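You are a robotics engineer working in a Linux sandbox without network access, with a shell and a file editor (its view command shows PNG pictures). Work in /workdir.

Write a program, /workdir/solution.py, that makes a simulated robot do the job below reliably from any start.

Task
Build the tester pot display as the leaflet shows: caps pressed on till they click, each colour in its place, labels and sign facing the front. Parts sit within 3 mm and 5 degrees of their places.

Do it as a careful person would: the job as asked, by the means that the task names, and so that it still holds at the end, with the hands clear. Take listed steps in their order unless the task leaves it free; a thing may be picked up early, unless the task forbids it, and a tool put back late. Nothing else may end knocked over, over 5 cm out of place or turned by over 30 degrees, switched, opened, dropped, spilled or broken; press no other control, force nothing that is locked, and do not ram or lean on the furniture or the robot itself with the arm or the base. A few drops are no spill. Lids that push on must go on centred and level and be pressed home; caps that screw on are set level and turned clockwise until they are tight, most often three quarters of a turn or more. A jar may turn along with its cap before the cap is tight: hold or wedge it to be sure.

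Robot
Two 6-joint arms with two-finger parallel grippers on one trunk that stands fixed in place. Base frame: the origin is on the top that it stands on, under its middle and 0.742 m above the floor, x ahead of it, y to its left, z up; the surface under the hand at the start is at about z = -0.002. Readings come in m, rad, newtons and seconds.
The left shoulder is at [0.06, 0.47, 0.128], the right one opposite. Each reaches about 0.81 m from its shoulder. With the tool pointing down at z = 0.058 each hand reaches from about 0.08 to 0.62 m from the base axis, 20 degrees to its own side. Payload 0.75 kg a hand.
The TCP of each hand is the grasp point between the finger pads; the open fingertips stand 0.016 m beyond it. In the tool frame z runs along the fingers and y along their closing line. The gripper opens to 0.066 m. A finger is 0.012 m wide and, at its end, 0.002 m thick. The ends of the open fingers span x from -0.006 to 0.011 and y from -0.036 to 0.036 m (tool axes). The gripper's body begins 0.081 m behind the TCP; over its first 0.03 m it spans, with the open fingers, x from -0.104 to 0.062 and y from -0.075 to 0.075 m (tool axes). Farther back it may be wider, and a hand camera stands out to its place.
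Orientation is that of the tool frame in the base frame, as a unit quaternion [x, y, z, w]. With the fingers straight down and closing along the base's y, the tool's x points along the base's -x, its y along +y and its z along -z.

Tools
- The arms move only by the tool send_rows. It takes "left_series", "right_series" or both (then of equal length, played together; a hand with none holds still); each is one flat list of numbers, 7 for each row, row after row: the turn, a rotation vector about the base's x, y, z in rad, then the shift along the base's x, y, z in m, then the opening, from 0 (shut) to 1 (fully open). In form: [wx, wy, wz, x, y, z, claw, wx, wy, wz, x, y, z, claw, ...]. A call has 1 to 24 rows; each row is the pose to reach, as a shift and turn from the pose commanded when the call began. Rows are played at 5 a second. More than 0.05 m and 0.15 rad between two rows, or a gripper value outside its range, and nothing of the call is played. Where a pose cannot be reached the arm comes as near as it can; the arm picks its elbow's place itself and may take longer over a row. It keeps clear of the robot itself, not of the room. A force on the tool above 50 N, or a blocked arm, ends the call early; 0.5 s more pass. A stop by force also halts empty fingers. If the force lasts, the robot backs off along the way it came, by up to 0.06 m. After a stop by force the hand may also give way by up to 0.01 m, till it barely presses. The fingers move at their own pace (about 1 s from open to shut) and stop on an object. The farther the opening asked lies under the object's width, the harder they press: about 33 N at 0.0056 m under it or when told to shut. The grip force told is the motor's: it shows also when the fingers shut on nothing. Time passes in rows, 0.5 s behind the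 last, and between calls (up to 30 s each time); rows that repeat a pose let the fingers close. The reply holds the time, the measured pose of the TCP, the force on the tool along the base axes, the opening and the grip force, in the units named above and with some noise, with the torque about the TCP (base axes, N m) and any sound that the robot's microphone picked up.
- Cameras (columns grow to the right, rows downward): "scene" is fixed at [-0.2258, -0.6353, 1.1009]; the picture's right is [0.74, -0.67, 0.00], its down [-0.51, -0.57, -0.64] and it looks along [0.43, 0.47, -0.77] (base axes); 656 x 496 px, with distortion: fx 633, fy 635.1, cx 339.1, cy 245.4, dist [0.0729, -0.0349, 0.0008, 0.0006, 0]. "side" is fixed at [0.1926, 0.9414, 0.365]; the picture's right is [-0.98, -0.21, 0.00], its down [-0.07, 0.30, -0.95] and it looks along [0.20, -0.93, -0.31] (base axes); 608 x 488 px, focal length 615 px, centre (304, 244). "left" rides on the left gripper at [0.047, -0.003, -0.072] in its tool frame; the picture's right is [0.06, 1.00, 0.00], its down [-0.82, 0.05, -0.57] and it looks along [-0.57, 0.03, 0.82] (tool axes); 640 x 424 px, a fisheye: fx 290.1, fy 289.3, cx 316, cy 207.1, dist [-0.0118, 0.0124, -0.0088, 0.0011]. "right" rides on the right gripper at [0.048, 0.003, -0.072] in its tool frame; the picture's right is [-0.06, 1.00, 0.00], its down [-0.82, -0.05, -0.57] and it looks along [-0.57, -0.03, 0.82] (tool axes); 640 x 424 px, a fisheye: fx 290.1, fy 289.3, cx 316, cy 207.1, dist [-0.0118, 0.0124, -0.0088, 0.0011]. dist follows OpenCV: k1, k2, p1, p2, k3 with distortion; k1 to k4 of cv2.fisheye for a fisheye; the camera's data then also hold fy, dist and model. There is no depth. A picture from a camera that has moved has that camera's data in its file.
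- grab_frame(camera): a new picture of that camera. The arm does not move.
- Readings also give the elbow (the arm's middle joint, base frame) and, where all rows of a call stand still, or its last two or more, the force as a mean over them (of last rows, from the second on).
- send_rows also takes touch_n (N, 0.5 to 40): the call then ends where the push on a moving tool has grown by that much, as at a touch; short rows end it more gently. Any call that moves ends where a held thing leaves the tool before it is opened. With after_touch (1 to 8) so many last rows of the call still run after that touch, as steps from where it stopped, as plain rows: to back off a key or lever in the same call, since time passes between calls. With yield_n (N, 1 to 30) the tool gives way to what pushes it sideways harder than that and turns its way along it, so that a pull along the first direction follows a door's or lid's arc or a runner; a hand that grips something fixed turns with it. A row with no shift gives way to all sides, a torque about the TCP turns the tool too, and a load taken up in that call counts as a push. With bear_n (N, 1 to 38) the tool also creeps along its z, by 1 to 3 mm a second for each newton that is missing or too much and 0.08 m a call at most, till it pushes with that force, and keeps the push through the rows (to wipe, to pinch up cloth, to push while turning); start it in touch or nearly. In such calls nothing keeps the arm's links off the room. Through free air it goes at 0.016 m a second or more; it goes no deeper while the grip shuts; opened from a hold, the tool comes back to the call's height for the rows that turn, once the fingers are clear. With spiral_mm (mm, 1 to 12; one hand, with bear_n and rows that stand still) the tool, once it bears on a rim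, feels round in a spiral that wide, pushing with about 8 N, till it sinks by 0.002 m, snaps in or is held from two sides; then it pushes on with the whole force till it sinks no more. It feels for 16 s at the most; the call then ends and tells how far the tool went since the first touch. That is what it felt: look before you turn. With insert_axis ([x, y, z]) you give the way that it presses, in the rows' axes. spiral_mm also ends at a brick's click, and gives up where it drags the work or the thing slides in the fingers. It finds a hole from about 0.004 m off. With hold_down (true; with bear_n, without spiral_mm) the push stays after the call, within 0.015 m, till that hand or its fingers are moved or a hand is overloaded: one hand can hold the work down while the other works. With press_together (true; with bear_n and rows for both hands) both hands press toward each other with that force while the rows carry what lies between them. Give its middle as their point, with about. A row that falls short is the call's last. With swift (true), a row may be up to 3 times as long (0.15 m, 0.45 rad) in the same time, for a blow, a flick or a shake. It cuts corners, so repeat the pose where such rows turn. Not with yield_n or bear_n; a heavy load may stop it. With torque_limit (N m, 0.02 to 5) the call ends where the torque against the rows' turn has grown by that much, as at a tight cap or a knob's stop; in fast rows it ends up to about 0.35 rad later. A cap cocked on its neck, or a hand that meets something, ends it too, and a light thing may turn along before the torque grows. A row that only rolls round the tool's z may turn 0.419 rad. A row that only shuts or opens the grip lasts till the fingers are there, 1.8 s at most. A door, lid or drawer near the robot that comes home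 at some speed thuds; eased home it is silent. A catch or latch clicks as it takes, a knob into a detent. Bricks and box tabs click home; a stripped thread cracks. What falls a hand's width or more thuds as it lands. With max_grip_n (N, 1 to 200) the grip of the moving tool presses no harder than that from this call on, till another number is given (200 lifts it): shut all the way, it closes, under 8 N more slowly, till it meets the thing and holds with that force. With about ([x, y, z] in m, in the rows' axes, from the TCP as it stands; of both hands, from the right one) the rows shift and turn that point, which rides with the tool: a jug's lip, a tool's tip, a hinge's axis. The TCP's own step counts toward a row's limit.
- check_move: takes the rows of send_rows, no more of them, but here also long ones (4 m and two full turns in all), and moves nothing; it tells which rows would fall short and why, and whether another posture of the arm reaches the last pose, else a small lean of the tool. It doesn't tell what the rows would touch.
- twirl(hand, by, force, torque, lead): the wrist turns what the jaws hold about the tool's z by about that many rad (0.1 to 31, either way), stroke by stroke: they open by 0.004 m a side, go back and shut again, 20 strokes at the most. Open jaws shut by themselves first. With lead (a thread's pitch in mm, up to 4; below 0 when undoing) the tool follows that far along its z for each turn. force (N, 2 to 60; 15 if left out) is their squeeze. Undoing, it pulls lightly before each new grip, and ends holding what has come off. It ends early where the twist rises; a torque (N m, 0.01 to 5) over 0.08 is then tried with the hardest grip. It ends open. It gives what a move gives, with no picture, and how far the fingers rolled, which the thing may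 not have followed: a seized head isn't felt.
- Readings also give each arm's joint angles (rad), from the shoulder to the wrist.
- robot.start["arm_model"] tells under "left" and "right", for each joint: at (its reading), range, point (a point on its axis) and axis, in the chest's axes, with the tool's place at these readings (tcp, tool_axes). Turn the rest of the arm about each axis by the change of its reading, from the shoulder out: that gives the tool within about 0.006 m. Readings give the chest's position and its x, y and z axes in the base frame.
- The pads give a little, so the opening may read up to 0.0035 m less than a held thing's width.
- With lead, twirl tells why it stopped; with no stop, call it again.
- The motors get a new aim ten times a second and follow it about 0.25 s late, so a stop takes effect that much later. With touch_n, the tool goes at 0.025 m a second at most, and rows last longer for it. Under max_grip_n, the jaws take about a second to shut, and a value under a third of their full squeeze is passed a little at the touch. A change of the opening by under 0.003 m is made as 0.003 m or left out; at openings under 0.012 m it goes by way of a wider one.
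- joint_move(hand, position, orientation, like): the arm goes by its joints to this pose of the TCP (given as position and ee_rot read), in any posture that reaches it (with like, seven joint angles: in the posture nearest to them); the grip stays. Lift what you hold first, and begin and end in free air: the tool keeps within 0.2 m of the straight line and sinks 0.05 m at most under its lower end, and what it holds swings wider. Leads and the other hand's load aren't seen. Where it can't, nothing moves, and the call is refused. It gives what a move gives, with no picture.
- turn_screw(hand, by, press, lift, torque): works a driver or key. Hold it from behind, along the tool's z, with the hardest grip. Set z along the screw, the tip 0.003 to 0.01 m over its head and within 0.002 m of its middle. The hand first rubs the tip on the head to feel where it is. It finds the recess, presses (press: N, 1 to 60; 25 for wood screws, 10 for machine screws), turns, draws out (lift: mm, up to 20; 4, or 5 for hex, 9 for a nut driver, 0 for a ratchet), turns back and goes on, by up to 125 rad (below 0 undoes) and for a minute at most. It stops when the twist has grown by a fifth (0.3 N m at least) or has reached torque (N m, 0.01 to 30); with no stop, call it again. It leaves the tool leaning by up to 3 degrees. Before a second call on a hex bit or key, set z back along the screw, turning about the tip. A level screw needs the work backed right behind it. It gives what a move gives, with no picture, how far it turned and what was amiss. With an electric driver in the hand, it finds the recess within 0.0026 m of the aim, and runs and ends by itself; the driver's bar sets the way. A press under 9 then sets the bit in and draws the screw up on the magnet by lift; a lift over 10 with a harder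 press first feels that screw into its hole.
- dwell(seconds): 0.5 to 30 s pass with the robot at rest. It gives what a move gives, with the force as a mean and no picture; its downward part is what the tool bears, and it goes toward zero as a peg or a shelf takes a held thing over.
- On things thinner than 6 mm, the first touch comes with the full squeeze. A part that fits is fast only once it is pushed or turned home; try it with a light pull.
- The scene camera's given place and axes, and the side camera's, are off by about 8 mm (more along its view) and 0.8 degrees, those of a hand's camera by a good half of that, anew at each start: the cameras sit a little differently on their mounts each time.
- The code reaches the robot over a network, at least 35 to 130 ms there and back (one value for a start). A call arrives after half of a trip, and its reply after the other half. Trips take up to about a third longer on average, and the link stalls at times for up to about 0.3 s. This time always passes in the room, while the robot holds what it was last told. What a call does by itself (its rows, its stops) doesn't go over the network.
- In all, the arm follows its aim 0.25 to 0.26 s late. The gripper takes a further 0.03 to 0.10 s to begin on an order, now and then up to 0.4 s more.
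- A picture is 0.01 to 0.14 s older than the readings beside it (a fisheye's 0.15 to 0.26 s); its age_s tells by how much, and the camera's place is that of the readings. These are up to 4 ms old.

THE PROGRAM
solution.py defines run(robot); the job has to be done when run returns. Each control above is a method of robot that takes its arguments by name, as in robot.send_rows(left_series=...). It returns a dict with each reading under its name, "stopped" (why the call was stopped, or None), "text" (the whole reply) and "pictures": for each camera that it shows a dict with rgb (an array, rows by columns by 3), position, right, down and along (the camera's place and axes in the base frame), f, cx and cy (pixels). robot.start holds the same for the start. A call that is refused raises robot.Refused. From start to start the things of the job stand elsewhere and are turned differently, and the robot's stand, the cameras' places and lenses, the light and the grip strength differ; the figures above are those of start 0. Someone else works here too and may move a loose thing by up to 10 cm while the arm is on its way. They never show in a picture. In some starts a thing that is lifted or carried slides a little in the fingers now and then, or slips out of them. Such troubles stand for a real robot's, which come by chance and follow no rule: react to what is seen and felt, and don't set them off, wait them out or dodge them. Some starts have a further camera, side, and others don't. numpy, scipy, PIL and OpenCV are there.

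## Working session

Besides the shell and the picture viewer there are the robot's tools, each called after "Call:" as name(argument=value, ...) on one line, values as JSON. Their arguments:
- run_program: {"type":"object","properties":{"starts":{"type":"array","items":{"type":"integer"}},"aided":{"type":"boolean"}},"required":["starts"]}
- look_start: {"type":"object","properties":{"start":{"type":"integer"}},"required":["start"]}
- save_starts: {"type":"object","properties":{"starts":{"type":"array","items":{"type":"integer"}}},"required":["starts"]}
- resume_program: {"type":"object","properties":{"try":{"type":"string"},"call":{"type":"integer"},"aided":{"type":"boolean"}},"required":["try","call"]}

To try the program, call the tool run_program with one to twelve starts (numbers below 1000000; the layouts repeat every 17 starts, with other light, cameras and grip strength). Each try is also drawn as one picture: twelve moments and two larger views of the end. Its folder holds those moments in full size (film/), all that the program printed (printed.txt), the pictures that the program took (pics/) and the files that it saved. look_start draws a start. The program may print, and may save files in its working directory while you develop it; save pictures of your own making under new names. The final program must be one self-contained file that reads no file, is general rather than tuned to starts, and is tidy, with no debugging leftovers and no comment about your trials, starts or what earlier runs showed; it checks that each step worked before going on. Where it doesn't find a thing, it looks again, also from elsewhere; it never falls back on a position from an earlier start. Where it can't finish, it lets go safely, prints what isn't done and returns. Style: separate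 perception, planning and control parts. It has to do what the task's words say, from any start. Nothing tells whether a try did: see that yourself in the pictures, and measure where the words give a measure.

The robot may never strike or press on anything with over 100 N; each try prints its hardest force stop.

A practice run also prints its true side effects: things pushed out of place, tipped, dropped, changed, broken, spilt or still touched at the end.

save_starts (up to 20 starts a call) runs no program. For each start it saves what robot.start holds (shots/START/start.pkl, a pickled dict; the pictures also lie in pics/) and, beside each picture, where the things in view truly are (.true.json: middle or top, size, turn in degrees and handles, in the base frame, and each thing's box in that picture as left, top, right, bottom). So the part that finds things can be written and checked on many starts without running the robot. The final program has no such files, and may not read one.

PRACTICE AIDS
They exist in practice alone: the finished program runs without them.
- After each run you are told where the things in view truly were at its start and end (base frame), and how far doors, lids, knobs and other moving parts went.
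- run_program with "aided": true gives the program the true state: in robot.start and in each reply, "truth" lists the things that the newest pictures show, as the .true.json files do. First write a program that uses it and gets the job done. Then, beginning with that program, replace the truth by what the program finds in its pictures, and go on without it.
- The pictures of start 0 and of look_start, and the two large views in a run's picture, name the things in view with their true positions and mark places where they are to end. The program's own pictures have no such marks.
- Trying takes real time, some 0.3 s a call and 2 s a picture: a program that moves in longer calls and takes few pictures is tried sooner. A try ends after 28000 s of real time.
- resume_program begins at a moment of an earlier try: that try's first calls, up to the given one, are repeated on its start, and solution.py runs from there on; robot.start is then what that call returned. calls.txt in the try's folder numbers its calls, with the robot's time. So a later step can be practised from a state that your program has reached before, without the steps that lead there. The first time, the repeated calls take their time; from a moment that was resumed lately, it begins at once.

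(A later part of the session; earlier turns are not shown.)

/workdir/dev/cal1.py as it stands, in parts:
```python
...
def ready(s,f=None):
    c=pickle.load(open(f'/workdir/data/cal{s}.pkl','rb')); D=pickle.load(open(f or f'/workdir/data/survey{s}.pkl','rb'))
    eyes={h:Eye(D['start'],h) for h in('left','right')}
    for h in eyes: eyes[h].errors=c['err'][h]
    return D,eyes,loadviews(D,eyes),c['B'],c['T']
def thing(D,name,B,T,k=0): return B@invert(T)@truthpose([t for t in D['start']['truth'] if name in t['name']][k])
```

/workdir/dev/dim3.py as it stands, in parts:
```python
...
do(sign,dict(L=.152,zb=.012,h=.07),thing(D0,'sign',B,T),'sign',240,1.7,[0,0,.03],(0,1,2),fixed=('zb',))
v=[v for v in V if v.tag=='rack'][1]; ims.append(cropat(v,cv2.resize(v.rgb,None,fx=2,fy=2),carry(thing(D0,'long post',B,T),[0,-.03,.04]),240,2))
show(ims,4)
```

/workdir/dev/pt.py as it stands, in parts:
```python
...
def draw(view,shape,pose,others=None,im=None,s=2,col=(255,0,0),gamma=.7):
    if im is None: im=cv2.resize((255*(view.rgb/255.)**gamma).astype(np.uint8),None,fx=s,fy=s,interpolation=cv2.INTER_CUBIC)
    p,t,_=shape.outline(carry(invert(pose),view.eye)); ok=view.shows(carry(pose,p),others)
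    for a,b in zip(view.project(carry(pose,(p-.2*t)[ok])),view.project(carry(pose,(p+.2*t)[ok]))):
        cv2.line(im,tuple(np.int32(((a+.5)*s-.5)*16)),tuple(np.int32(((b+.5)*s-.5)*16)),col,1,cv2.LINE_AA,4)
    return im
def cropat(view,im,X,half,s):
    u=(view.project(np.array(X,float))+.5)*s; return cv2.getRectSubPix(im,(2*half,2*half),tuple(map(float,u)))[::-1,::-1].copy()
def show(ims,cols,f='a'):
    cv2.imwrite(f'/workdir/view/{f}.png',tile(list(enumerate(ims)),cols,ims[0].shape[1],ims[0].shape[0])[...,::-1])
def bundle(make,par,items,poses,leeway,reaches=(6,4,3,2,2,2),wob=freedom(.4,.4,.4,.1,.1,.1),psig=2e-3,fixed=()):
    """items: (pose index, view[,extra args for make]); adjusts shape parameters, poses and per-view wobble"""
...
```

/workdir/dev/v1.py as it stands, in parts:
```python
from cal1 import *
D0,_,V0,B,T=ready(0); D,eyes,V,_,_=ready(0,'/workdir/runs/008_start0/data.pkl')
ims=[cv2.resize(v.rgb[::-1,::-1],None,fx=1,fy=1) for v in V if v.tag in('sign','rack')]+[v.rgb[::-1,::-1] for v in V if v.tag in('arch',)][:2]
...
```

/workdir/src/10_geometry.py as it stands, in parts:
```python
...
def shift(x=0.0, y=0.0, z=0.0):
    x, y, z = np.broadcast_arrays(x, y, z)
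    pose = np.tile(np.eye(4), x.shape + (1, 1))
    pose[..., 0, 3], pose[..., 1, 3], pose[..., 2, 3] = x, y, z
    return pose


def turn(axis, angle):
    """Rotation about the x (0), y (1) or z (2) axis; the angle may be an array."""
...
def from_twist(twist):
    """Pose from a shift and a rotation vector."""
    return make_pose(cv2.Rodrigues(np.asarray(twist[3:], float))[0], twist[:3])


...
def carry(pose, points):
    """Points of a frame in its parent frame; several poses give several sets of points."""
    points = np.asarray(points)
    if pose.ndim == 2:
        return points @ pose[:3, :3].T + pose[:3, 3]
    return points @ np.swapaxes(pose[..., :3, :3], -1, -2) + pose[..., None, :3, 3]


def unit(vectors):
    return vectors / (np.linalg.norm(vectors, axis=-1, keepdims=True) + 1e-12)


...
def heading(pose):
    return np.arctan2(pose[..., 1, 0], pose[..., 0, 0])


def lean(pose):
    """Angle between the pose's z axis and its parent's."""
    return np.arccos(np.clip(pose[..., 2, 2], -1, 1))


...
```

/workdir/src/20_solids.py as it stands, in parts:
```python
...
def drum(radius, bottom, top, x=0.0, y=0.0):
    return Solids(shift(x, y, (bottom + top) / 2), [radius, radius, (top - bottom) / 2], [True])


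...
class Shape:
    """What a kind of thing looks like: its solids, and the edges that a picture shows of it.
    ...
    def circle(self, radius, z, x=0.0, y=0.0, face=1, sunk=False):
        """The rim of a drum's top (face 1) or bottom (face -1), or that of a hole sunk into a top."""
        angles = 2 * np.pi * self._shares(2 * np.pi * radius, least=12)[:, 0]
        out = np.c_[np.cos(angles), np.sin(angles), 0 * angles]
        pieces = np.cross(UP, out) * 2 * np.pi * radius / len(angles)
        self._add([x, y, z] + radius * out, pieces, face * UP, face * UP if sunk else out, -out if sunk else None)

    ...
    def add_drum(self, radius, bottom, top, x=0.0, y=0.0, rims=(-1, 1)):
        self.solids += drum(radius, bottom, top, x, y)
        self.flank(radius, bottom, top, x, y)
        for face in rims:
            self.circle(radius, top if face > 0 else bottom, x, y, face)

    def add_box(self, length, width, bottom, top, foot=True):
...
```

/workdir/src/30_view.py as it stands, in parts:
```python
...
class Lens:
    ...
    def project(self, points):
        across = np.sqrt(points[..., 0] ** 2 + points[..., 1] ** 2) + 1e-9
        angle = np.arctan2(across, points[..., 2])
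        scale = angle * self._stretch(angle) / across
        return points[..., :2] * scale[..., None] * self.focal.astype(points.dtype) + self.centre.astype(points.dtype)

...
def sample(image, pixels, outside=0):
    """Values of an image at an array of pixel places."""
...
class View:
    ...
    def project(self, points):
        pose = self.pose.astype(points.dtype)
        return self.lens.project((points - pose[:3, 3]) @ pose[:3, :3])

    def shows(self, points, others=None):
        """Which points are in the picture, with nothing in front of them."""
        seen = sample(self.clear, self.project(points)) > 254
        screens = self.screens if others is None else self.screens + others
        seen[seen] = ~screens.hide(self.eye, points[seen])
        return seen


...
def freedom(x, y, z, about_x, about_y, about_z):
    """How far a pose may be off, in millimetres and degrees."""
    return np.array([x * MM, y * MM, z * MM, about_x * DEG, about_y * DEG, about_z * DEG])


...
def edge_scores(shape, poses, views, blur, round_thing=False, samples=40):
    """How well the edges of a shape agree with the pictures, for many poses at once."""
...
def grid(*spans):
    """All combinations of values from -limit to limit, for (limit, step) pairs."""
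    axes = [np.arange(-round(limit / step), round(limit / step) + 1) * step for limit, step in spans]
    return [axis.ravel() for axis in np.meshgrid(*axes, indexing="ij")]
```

View /workdir/view/a.png

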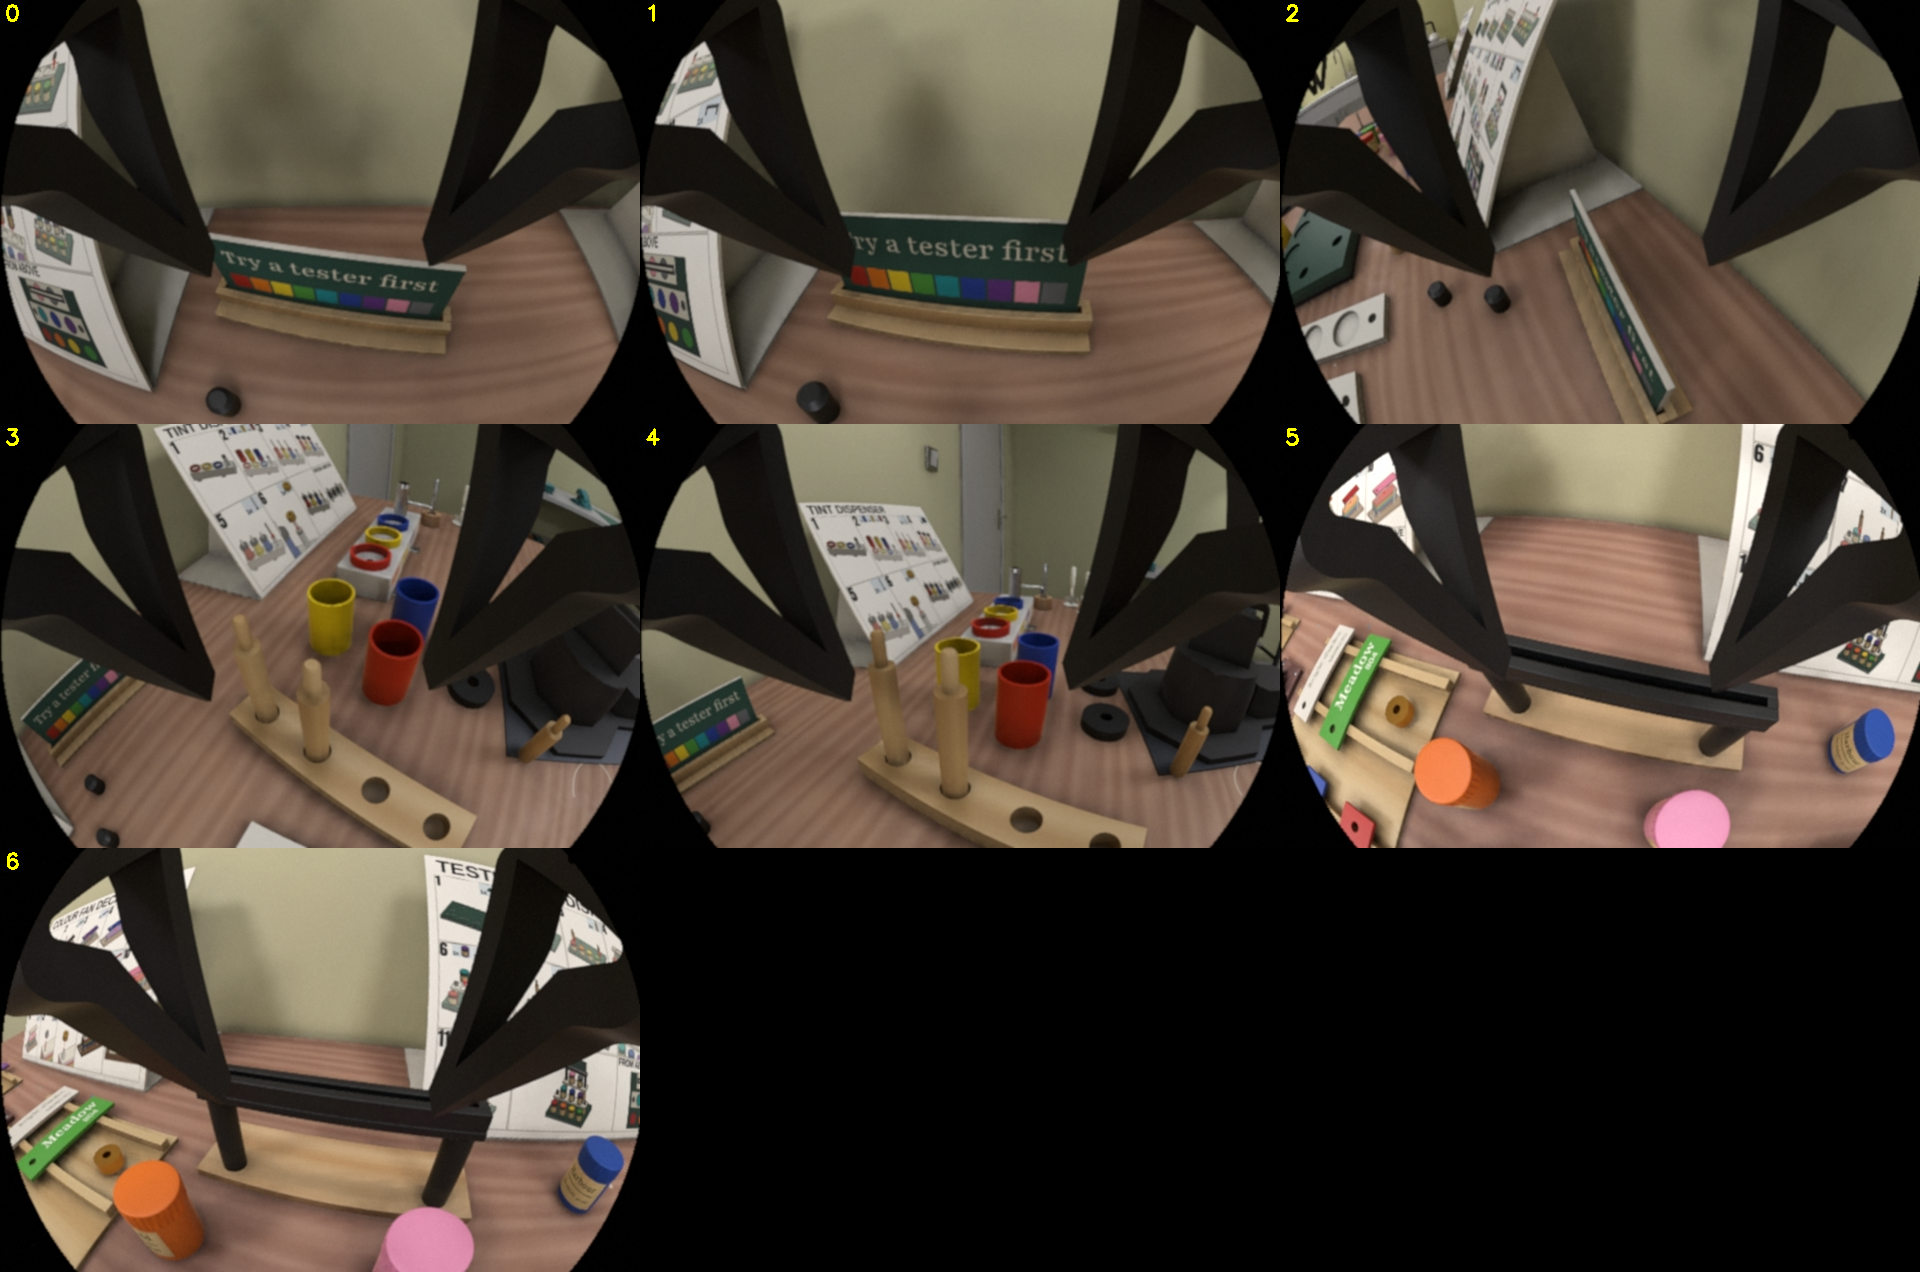

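```bash
cd /workdir/dev && export OMP_NUM_THREADS=1 && cat > dim4.py <<'E'
from cal1 import *
D0,_,V0,B,T=ready(0); D,eyes,V,_,_=ready(0,'/workdir/runs/008_start0/data.pkl')
x,y=grid((15*MM,MM),(15*MM,MM)); ims=[]
def near(P,d=.35): return [v for v in V+V0 if np.linalg.norm(v.eye-P[:3,3])<d and v.shows(P[None,:3,3]+[0,0,.02])[0]]
def do(mk,par,P,tag,half,s,zc,idx,fixed=(),rnd=False,wide=1,lee=freedom(5,5,.5,.3,.3,2),d=.35):
    VV=[v for v in V if v.tag==tag]; VV+=[v for v in near(P,d) if v not in VV]
    C=P@shift(x*wide,y*wide); P=C[edge_scores(mk(par),C,VV,2,rnd).argmax()]
    p,PS,Tw=bundle(mk,par,[(0,v) for v in VV],[P],lee,reaches=(10,8,5,3,2,2),fixed=fixed,psig=4e-3); print(tag,len(VV),PS[0][:3,3]*1000,B[2,3]*1000)
    for i in idx: ims.append(cropat(VV[i],draw(VV[i],mk(p),PS[i],s=s,gamma=.8),carry(PS[i],zc),half,s))
    return PS,VV
def sign(p):
    s=Shape(0,3*MM); s.add_box(p['L'],.004,p['zb'],p['h'],foot=False); return s
PS,VV=do(sign,dict(L=.152,zb=.018,h=.07),thing(D0,'header',B,T),'sign',300,2,[0,0,.03],(0,1,2),fixed=('zb',),lee=freedom(5,5,.5,2,.3,2))
S=PS[1]; v=VV[1]
X,Z=np.meshgrid(np.linspace(-.09,.09,600),np.linspace(.08,-.01,300))
un=[sample(VV[i].rgb,VV[i].project(carry(PS[i],np.dstack([X,0*X-.002,Z])))) for i in(0,1)]
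ims.append(np.vstack(un))
def stand(p):
    s=Shape(0,4*MM); s.add_box(p['L'],p['W'],-.005,p['z0']); s.add_box(p['L'],p['W2'],p['z0'],p['h'],foot=False); s.solids+=box([-.076,-.002,0],[.076,.002,.07]); return s
do(stand,dict(L=.166,W=.05,z0=0.001,W2=.018,h=.015),thing(D0,'header',B,T),'sign',300,2,[0,0,.01],(0,2),wide=.3)
def rack(p):
    s=Shape(0,4*MM); s.add_box(p['L'],p['W'],0,p['h'])
    for k in(-1.5,-.5,.5,1.5): s.circle(p['r'],p['h'],k*.06,sunk=True)
    s.solids+=drum(.01,0,.137,.03)+drum(.01,0,.137,.09)
    return s
a=thing(D0,'long post',B,T,0);b=thing(D0,'long post',B,T,1); d=unit(b[:3,3]-a[:3,3]); P=shift(*(a[:3,3]-.03*d-[0,0,.005]))@turn(2,np.arctan2(d[1],d[0]))
do(rack,dict(L=.24,W=.05,h=.025,r=.012),P,'rack',300,2,[0.03,0,.03],(0,1))
def board(p):
    s=Shape(0,4*MM); s.add_box(p['L'],p['W'],-.008,0); s.solids+=drum(.009,0,.07,.073)+drum(.009,0,.07,-.073)+box([-.085,-.01,.063],[.085,.01,.08]); return s
do(board,dict(L=.19,W=.05),thing(D0,'arch',B,T),'arch',300,2,[0.0,0,.0],(0,),wide=.3)
show(ims,3)
E
python dim4.py
```

```text
L=151.64(0.66) h=69.31(0.65) med 0.23
sign 6 [ 622.37 -272.64    3.31] -2.139272936231672
L=172.29(0.49) W=39.43(0.32) z0=-4.93(0.11) W2=0.45(0.29) h=7.06(0.30) med 0.11
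sign 6 [ 620.28 -271.4     4.73] -2.139272936231672
L=236.21(0.23) W=50.08(0.08) h=19.07(0.16) r=11.62(0.04) med 0.10
rack 8 [ 327.32 -311.42   -0.27] -2.139272936231672
L=189.81(0.47) W=45.23(0.23) med 0.18
arch 7 [551.97 356.1    5.81] -2.139272936231672
```

View /workdir/view/a.png

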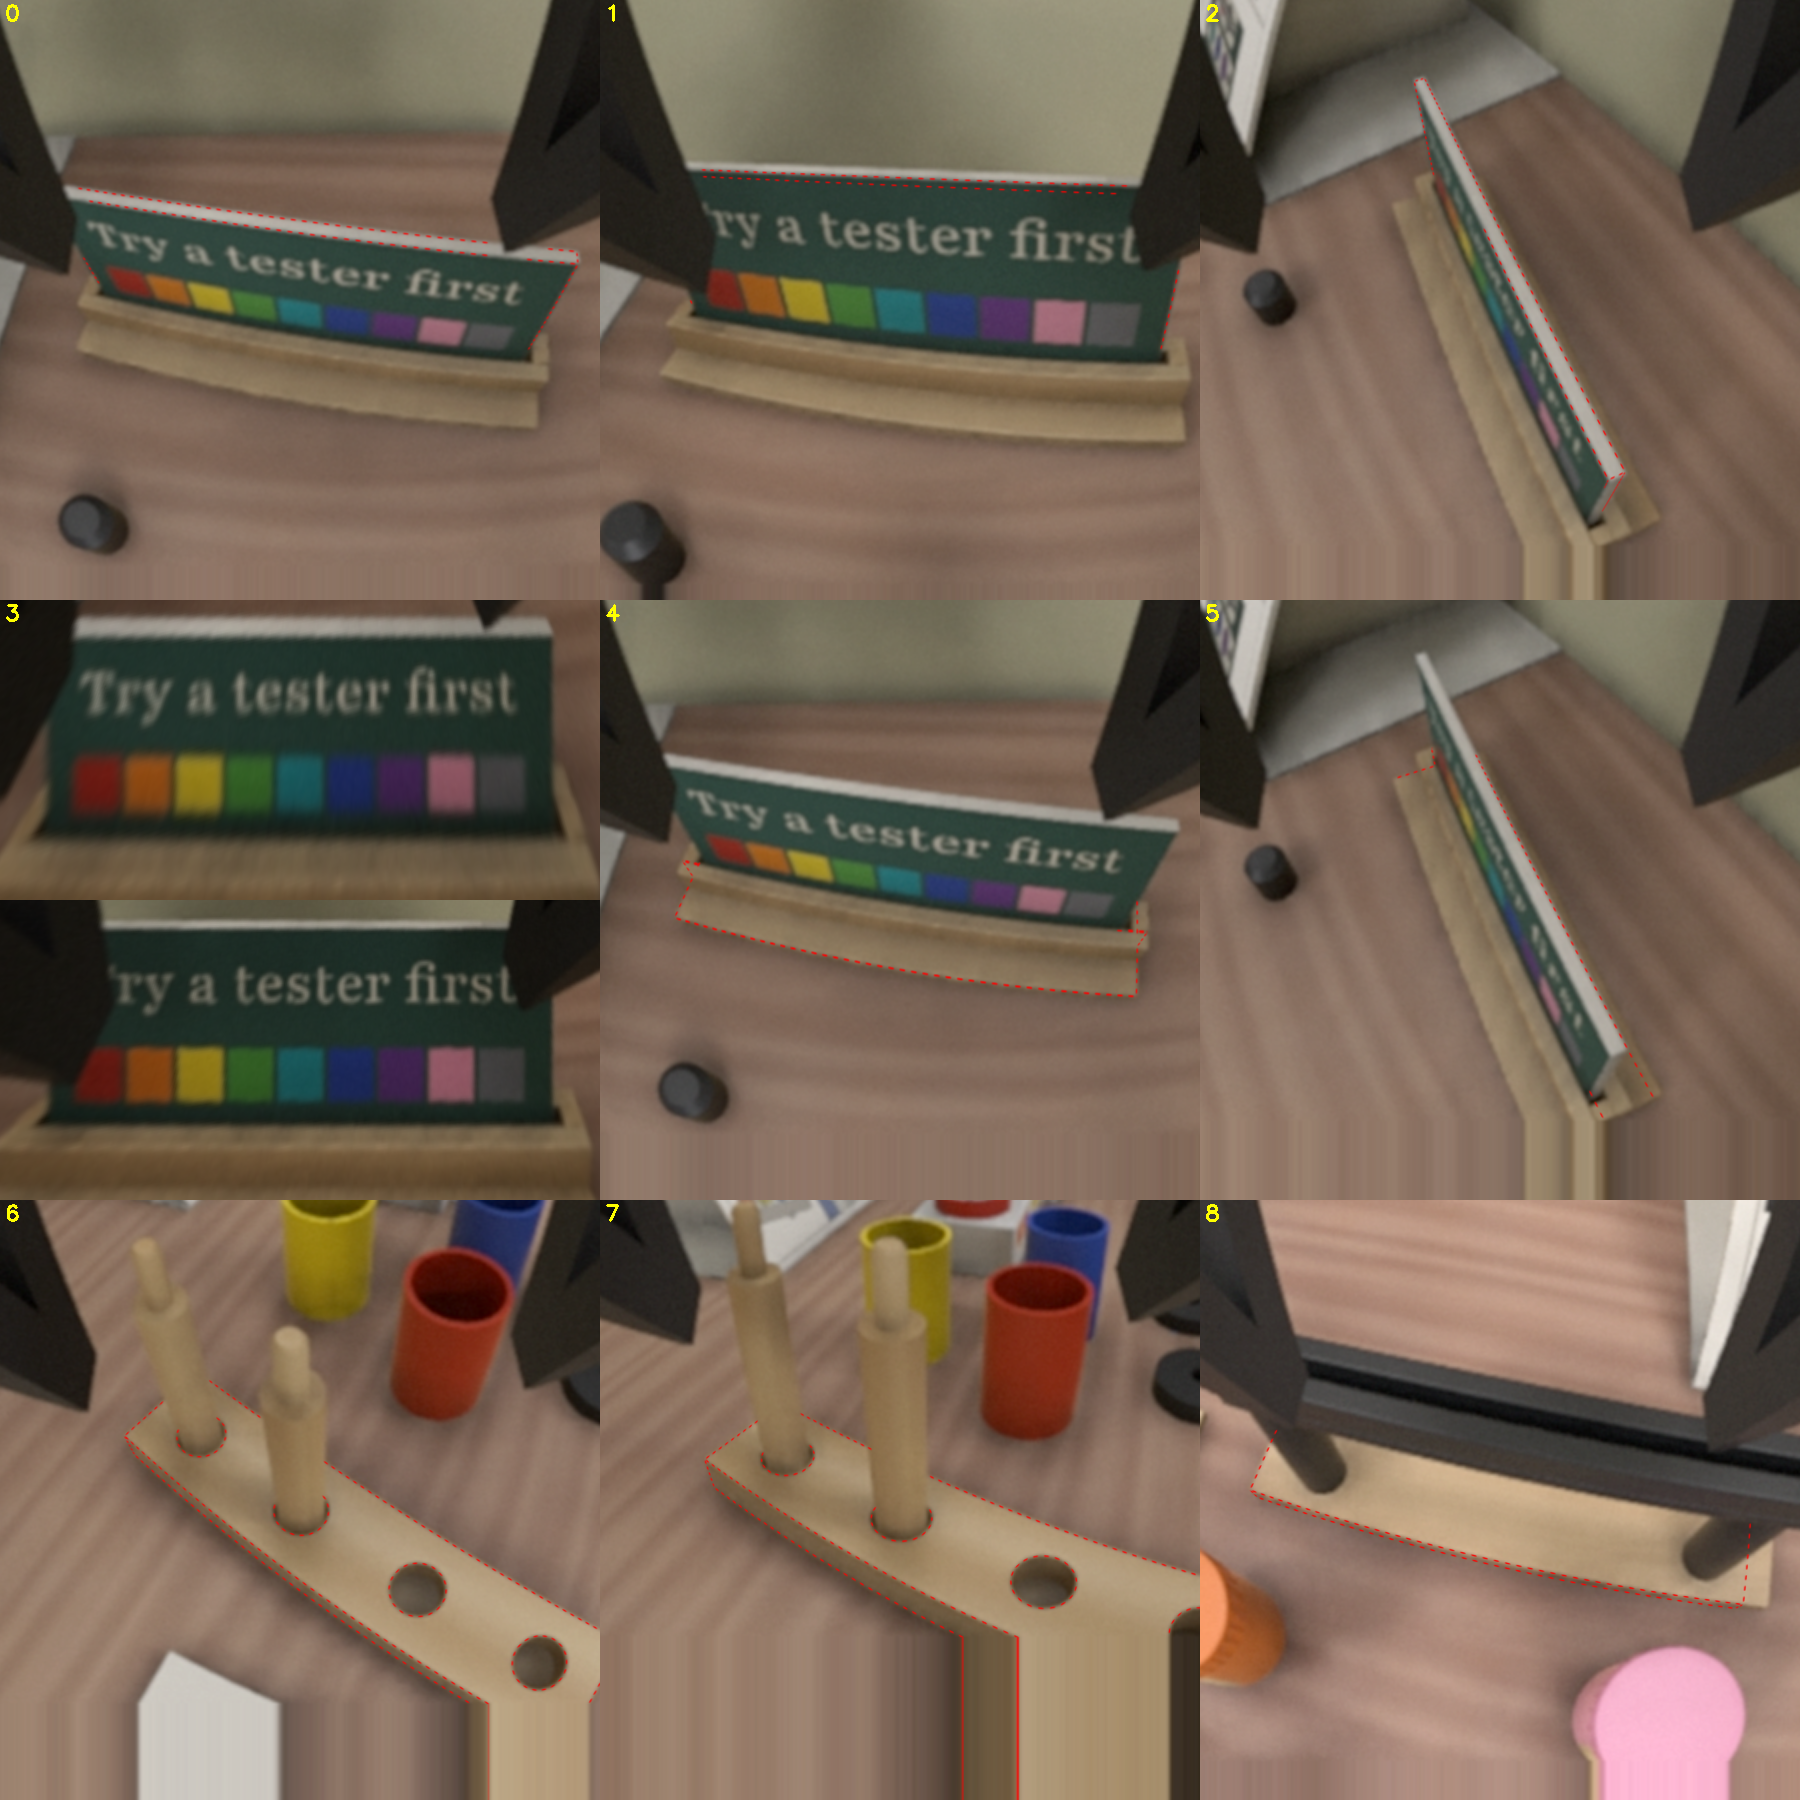

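```bash
cd /workdir/dev && export OMP_NUM_THREADS=1 && cat >> cal1.py <<'E'
def mosaic(V,z,step=.002,x=(0,.8),y=(-.75,.75)):
    X,Y=np.meshgrid(np.arange(x[1],x[0],-step),np.arange(y[1],y[0],-step),indexing='ij'); P=np.dstack([X,Y,0*X+z]).astype(np.float32); S=[]
    for v in V:
        u=v.project(P); ok=(sample(v.clear,u)>254)&(np.linalg.norm(P-v.eye,axis=2)<.5); S.append(np.where(ok[...,None],sample(v.rgb,u),np.nan).astype(np.float16))
    import warnings; warnings.simplefilter('ignore')
    return np.nan_to_num(np.nanmedian(np.array(S),0)).astype(np.uint8)
E
cat > v2.py <<'E'
from cal1 import *
ims=[]
for s in map(int,sys.argv[1:]):
    D,eyes,V,B,T=ready(s); im=mosaic([v for v in V if v.tag=='survey'],B[2,3],.0025); cv2.putText(im,str(s),(30,20),0,.7,(0,255,255),2); ims.append(im)
show(ims,3)
E
python v2.py 0 1 2 3 4 5 6 7 8 9 10 11 12 13 14 15 16
```

```text
(no output)
```

View /workdir/view/a.png

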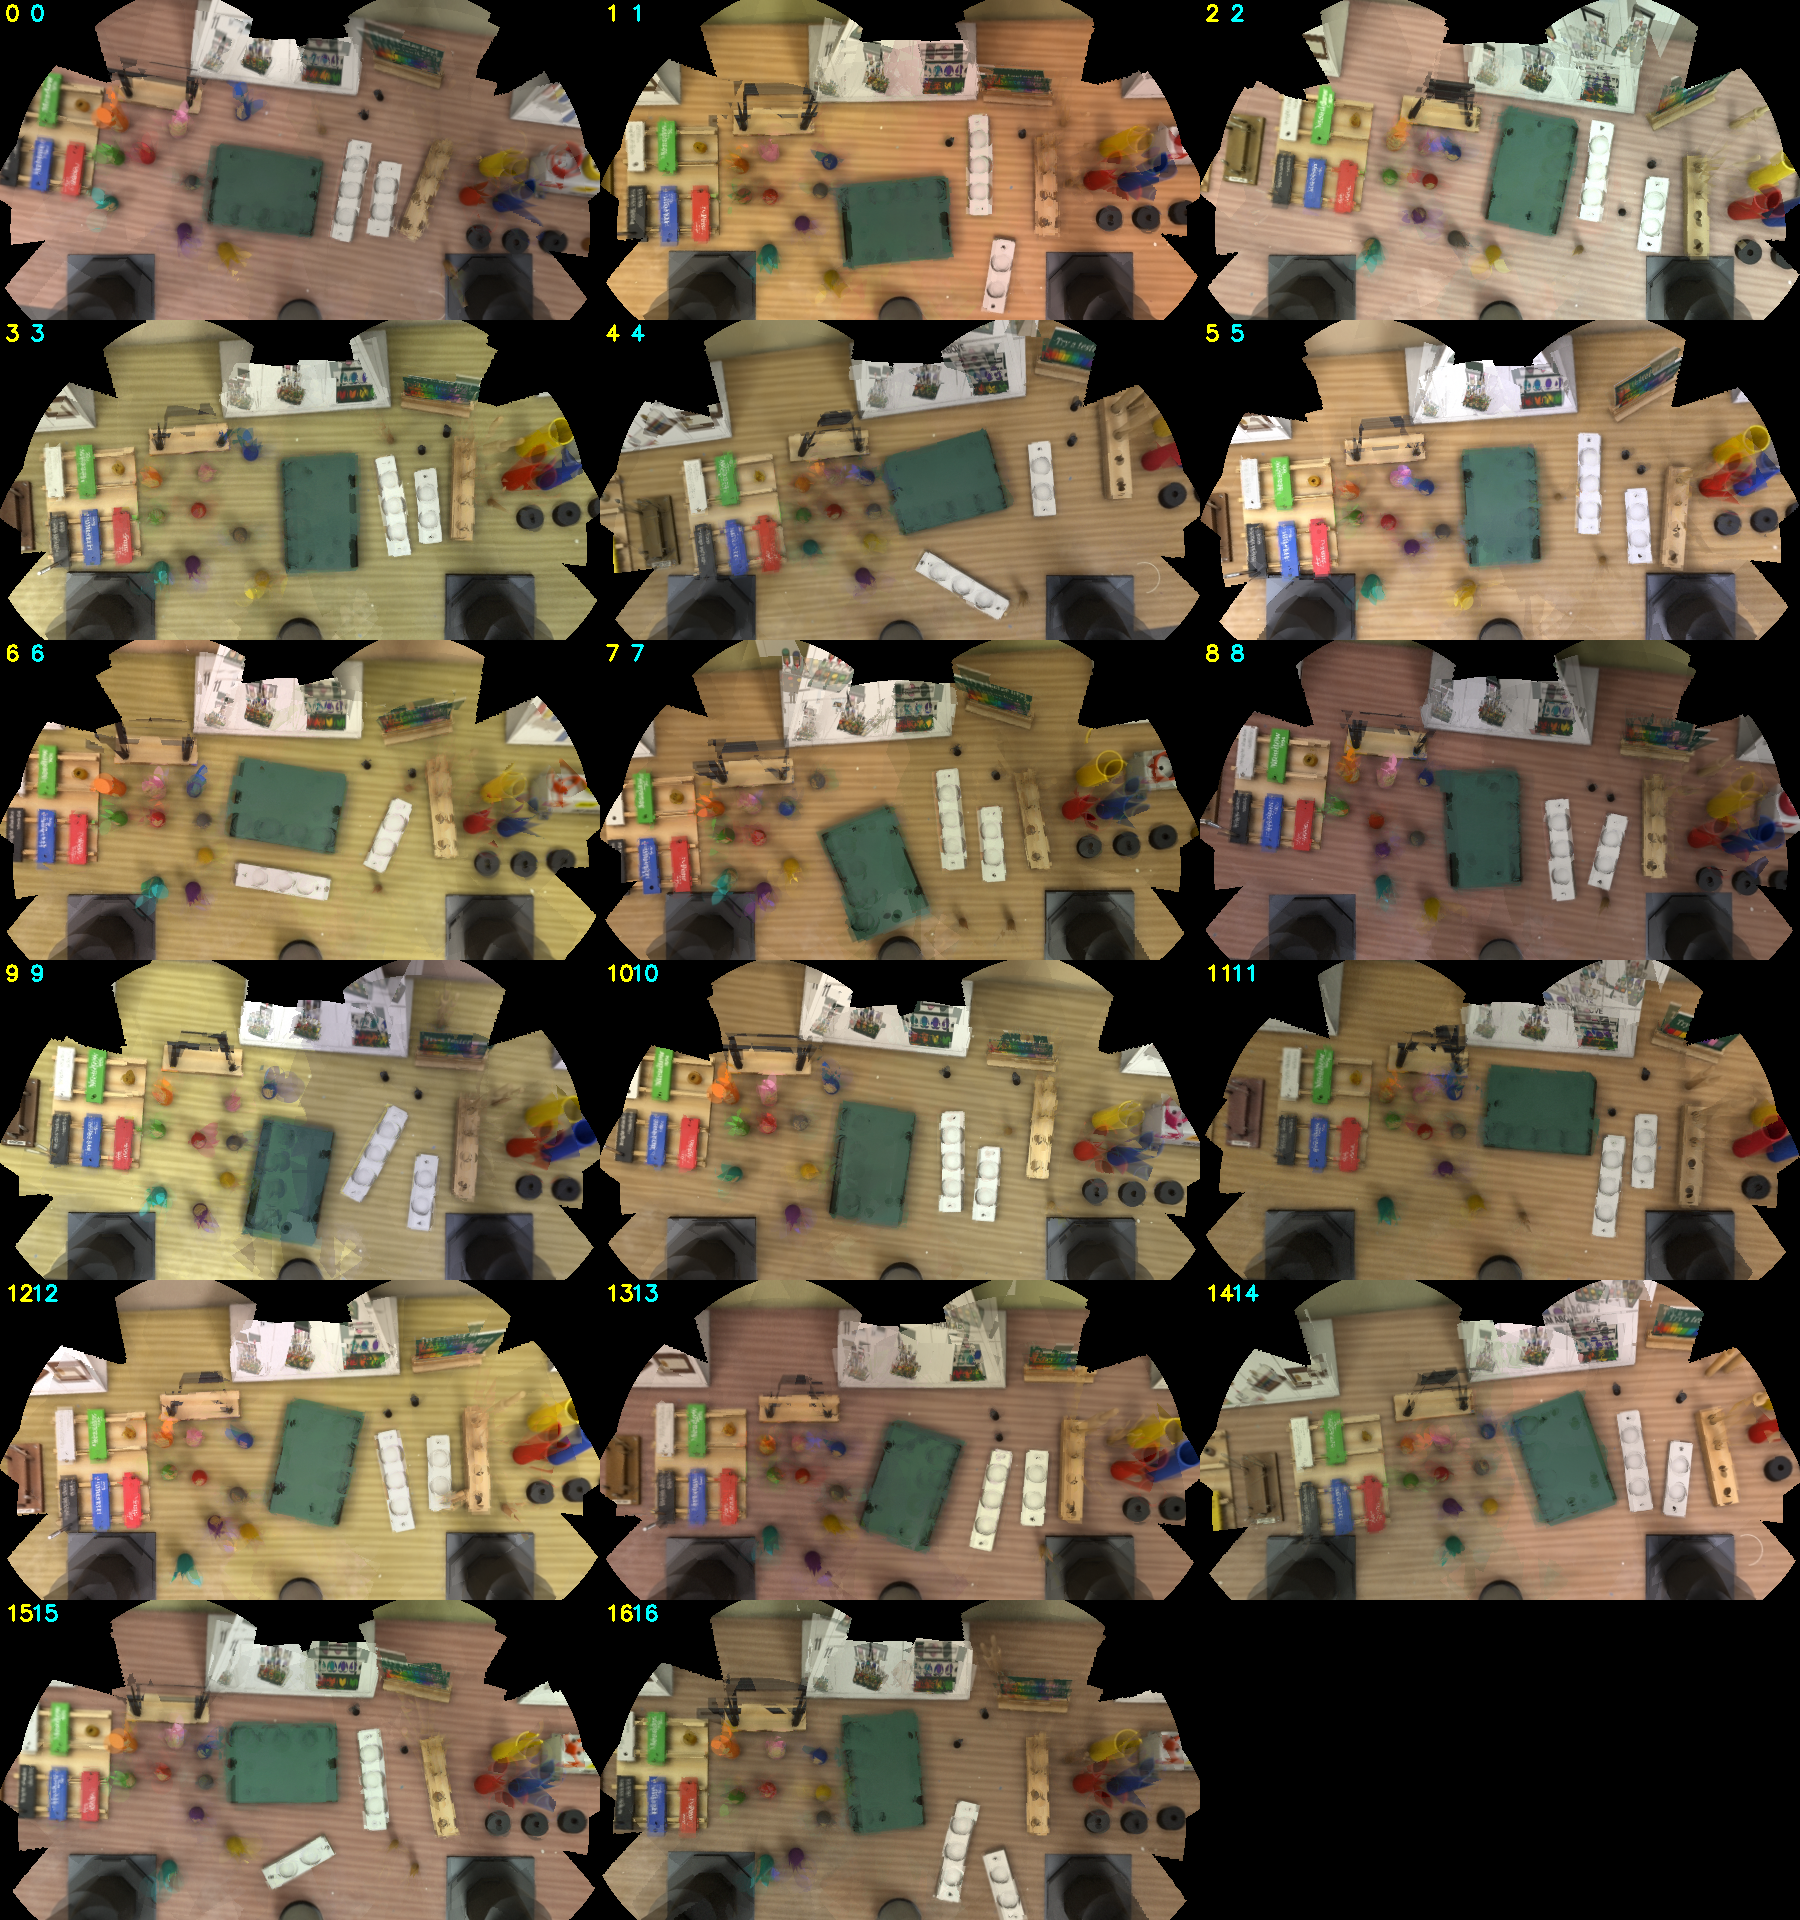

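```bash
cd /workdir/dev && export OMP_NUM_THREADS=1 && cat > dim5.py <<'E'
from cal1 import *
ims=[]
def leaf(p):
    s=Shape(1,8*MM); s.add_box(p['L'],.004,0,p['H']); return s
for s,(cx,cy,yaw) in {0:(.585,.06,-95),1:(.555,.02,-88),5:(.56,.02,-88),9:(.58,-.06,-94),12:(.57,-.04,-88)}.items():
    D,eyes,V,B,T=ready(s); V=[v for v in V if v.tag=='survey']
    par=dict(L=.42,H=.3)
    x,y,a,l=grid((30*MM,5*MM),(30*MM,5*MM),(4*DEG,1*DEG),(16*DEG,2*DEG))
    C=shift(cx,cy,B[2,3])@turn(2,yaw*DEG)@shift(x,y)@turn(2,a)@turn(0,-30*DEG+l)
    sc=edge_scores(leaf(par),C,V,3,samples=120); P=C[sc.argmax()]
    VV=[v for v in V if v.shows(carry(P,leaf(par).edges[:,0])).sum()>60]
    p,PS,Tw=bundle(leaf,par,[(0,v) for v in VV],[P],freedom(10,10,3,3,.3,2),reaches=(14,10,8,5,3,2),psig=.02)
    P=P@from_twist(Tw[0]); print(s,len(VV),P[:3,3]*1000,B[2,3]*1000,np.degrees([heading(P),lean(P)]),sc.max())
    if s in(0,5):
        o=np.argsort([-v.shows(carry(P,leaf(par).edges[:,0])).sum() for v in VV])
        ims+=[draw(VV[i],leaf(p),PS[i],s=1,gamma=1)[::-1,::-1] for i in o[:3]]
def cup(p):
    s=Shape(0,3*MM); s.add_drum(p['r'],0,p['h']); s.circle(p['ri'],p['h'],sunk=True); return s
D,eyes,V,B,T=ready(0)
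for c in[(.33,-.44),(.39,-.5),(.305,-.52)]:
    par=dict(r=.025,h=.07,ri=.022); x,y,z=grid((30*MM,2*MM),(30*MM,2*MM),(0,1)); P=shift(*c,B[2,3]); C=P@shift(x,y); VV=[v for v in V if np.linalg.norm(v.eye-P[:3,3])<.4 and v.shows(P[None,:3,3])[0]]
    P=C[edge_scores(cup(par),C,VV,3,True).argmax()]
    p,PS,Tw=bundle(cup,par,[(0,v) for v in VV],[P],freedom(5,5,.3,.3,.3,2),reaches=(14,10,8,5,3,2),psig=.01); ims.append(draw(VV[0],cup(p),PS[0],s=1,gamma=1)[::-1,::-1])
show(ims,3)
E
python dim5.py
```

```text
L=420.98(0.31) H=301.79(0.32) med 0.11
0 12 [584.61  68.75   2.03] -2.139272936231672 [-96.65  29.91] 0.6072580756677025
L=419.81(0.31) H=301.05(0.30) med 0.13
1 14 [546.39  17.51   2.37] -1.6888374708882206 [-89.19  29.87] 0.5882324789382201
L=420.80(0.29) H=301.93(0.29) med 0.15
5 14 [552.96  15.49  -6.  ] -10.020346000315735 [-85.76  30.  ] 0.6164771862706008
L=420.45(0.31) H=301.44(0.33) med 0.13
9 14 [571.36 -58.9    0.51] -3.9238675489456276 [-94.38  29.82] 0.659244688354088
L=420.19(0.31) H=301.38(0.30) med 0.10
12 14 [553.34 -39.86  -1.27] -5.473254253632272 [-87.41  29.81] 0.642965655798011
r=25.12(0.07) h=73.76(0.32) ri=21.68(0.07) med 0.23
r=25.09(0.09) h=74.25(0.37) ri=21.44(0.11) med 0.22
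r=23.92(0.09) h=76.52(0.33) ri=23.30(0.12) med 0.27
```

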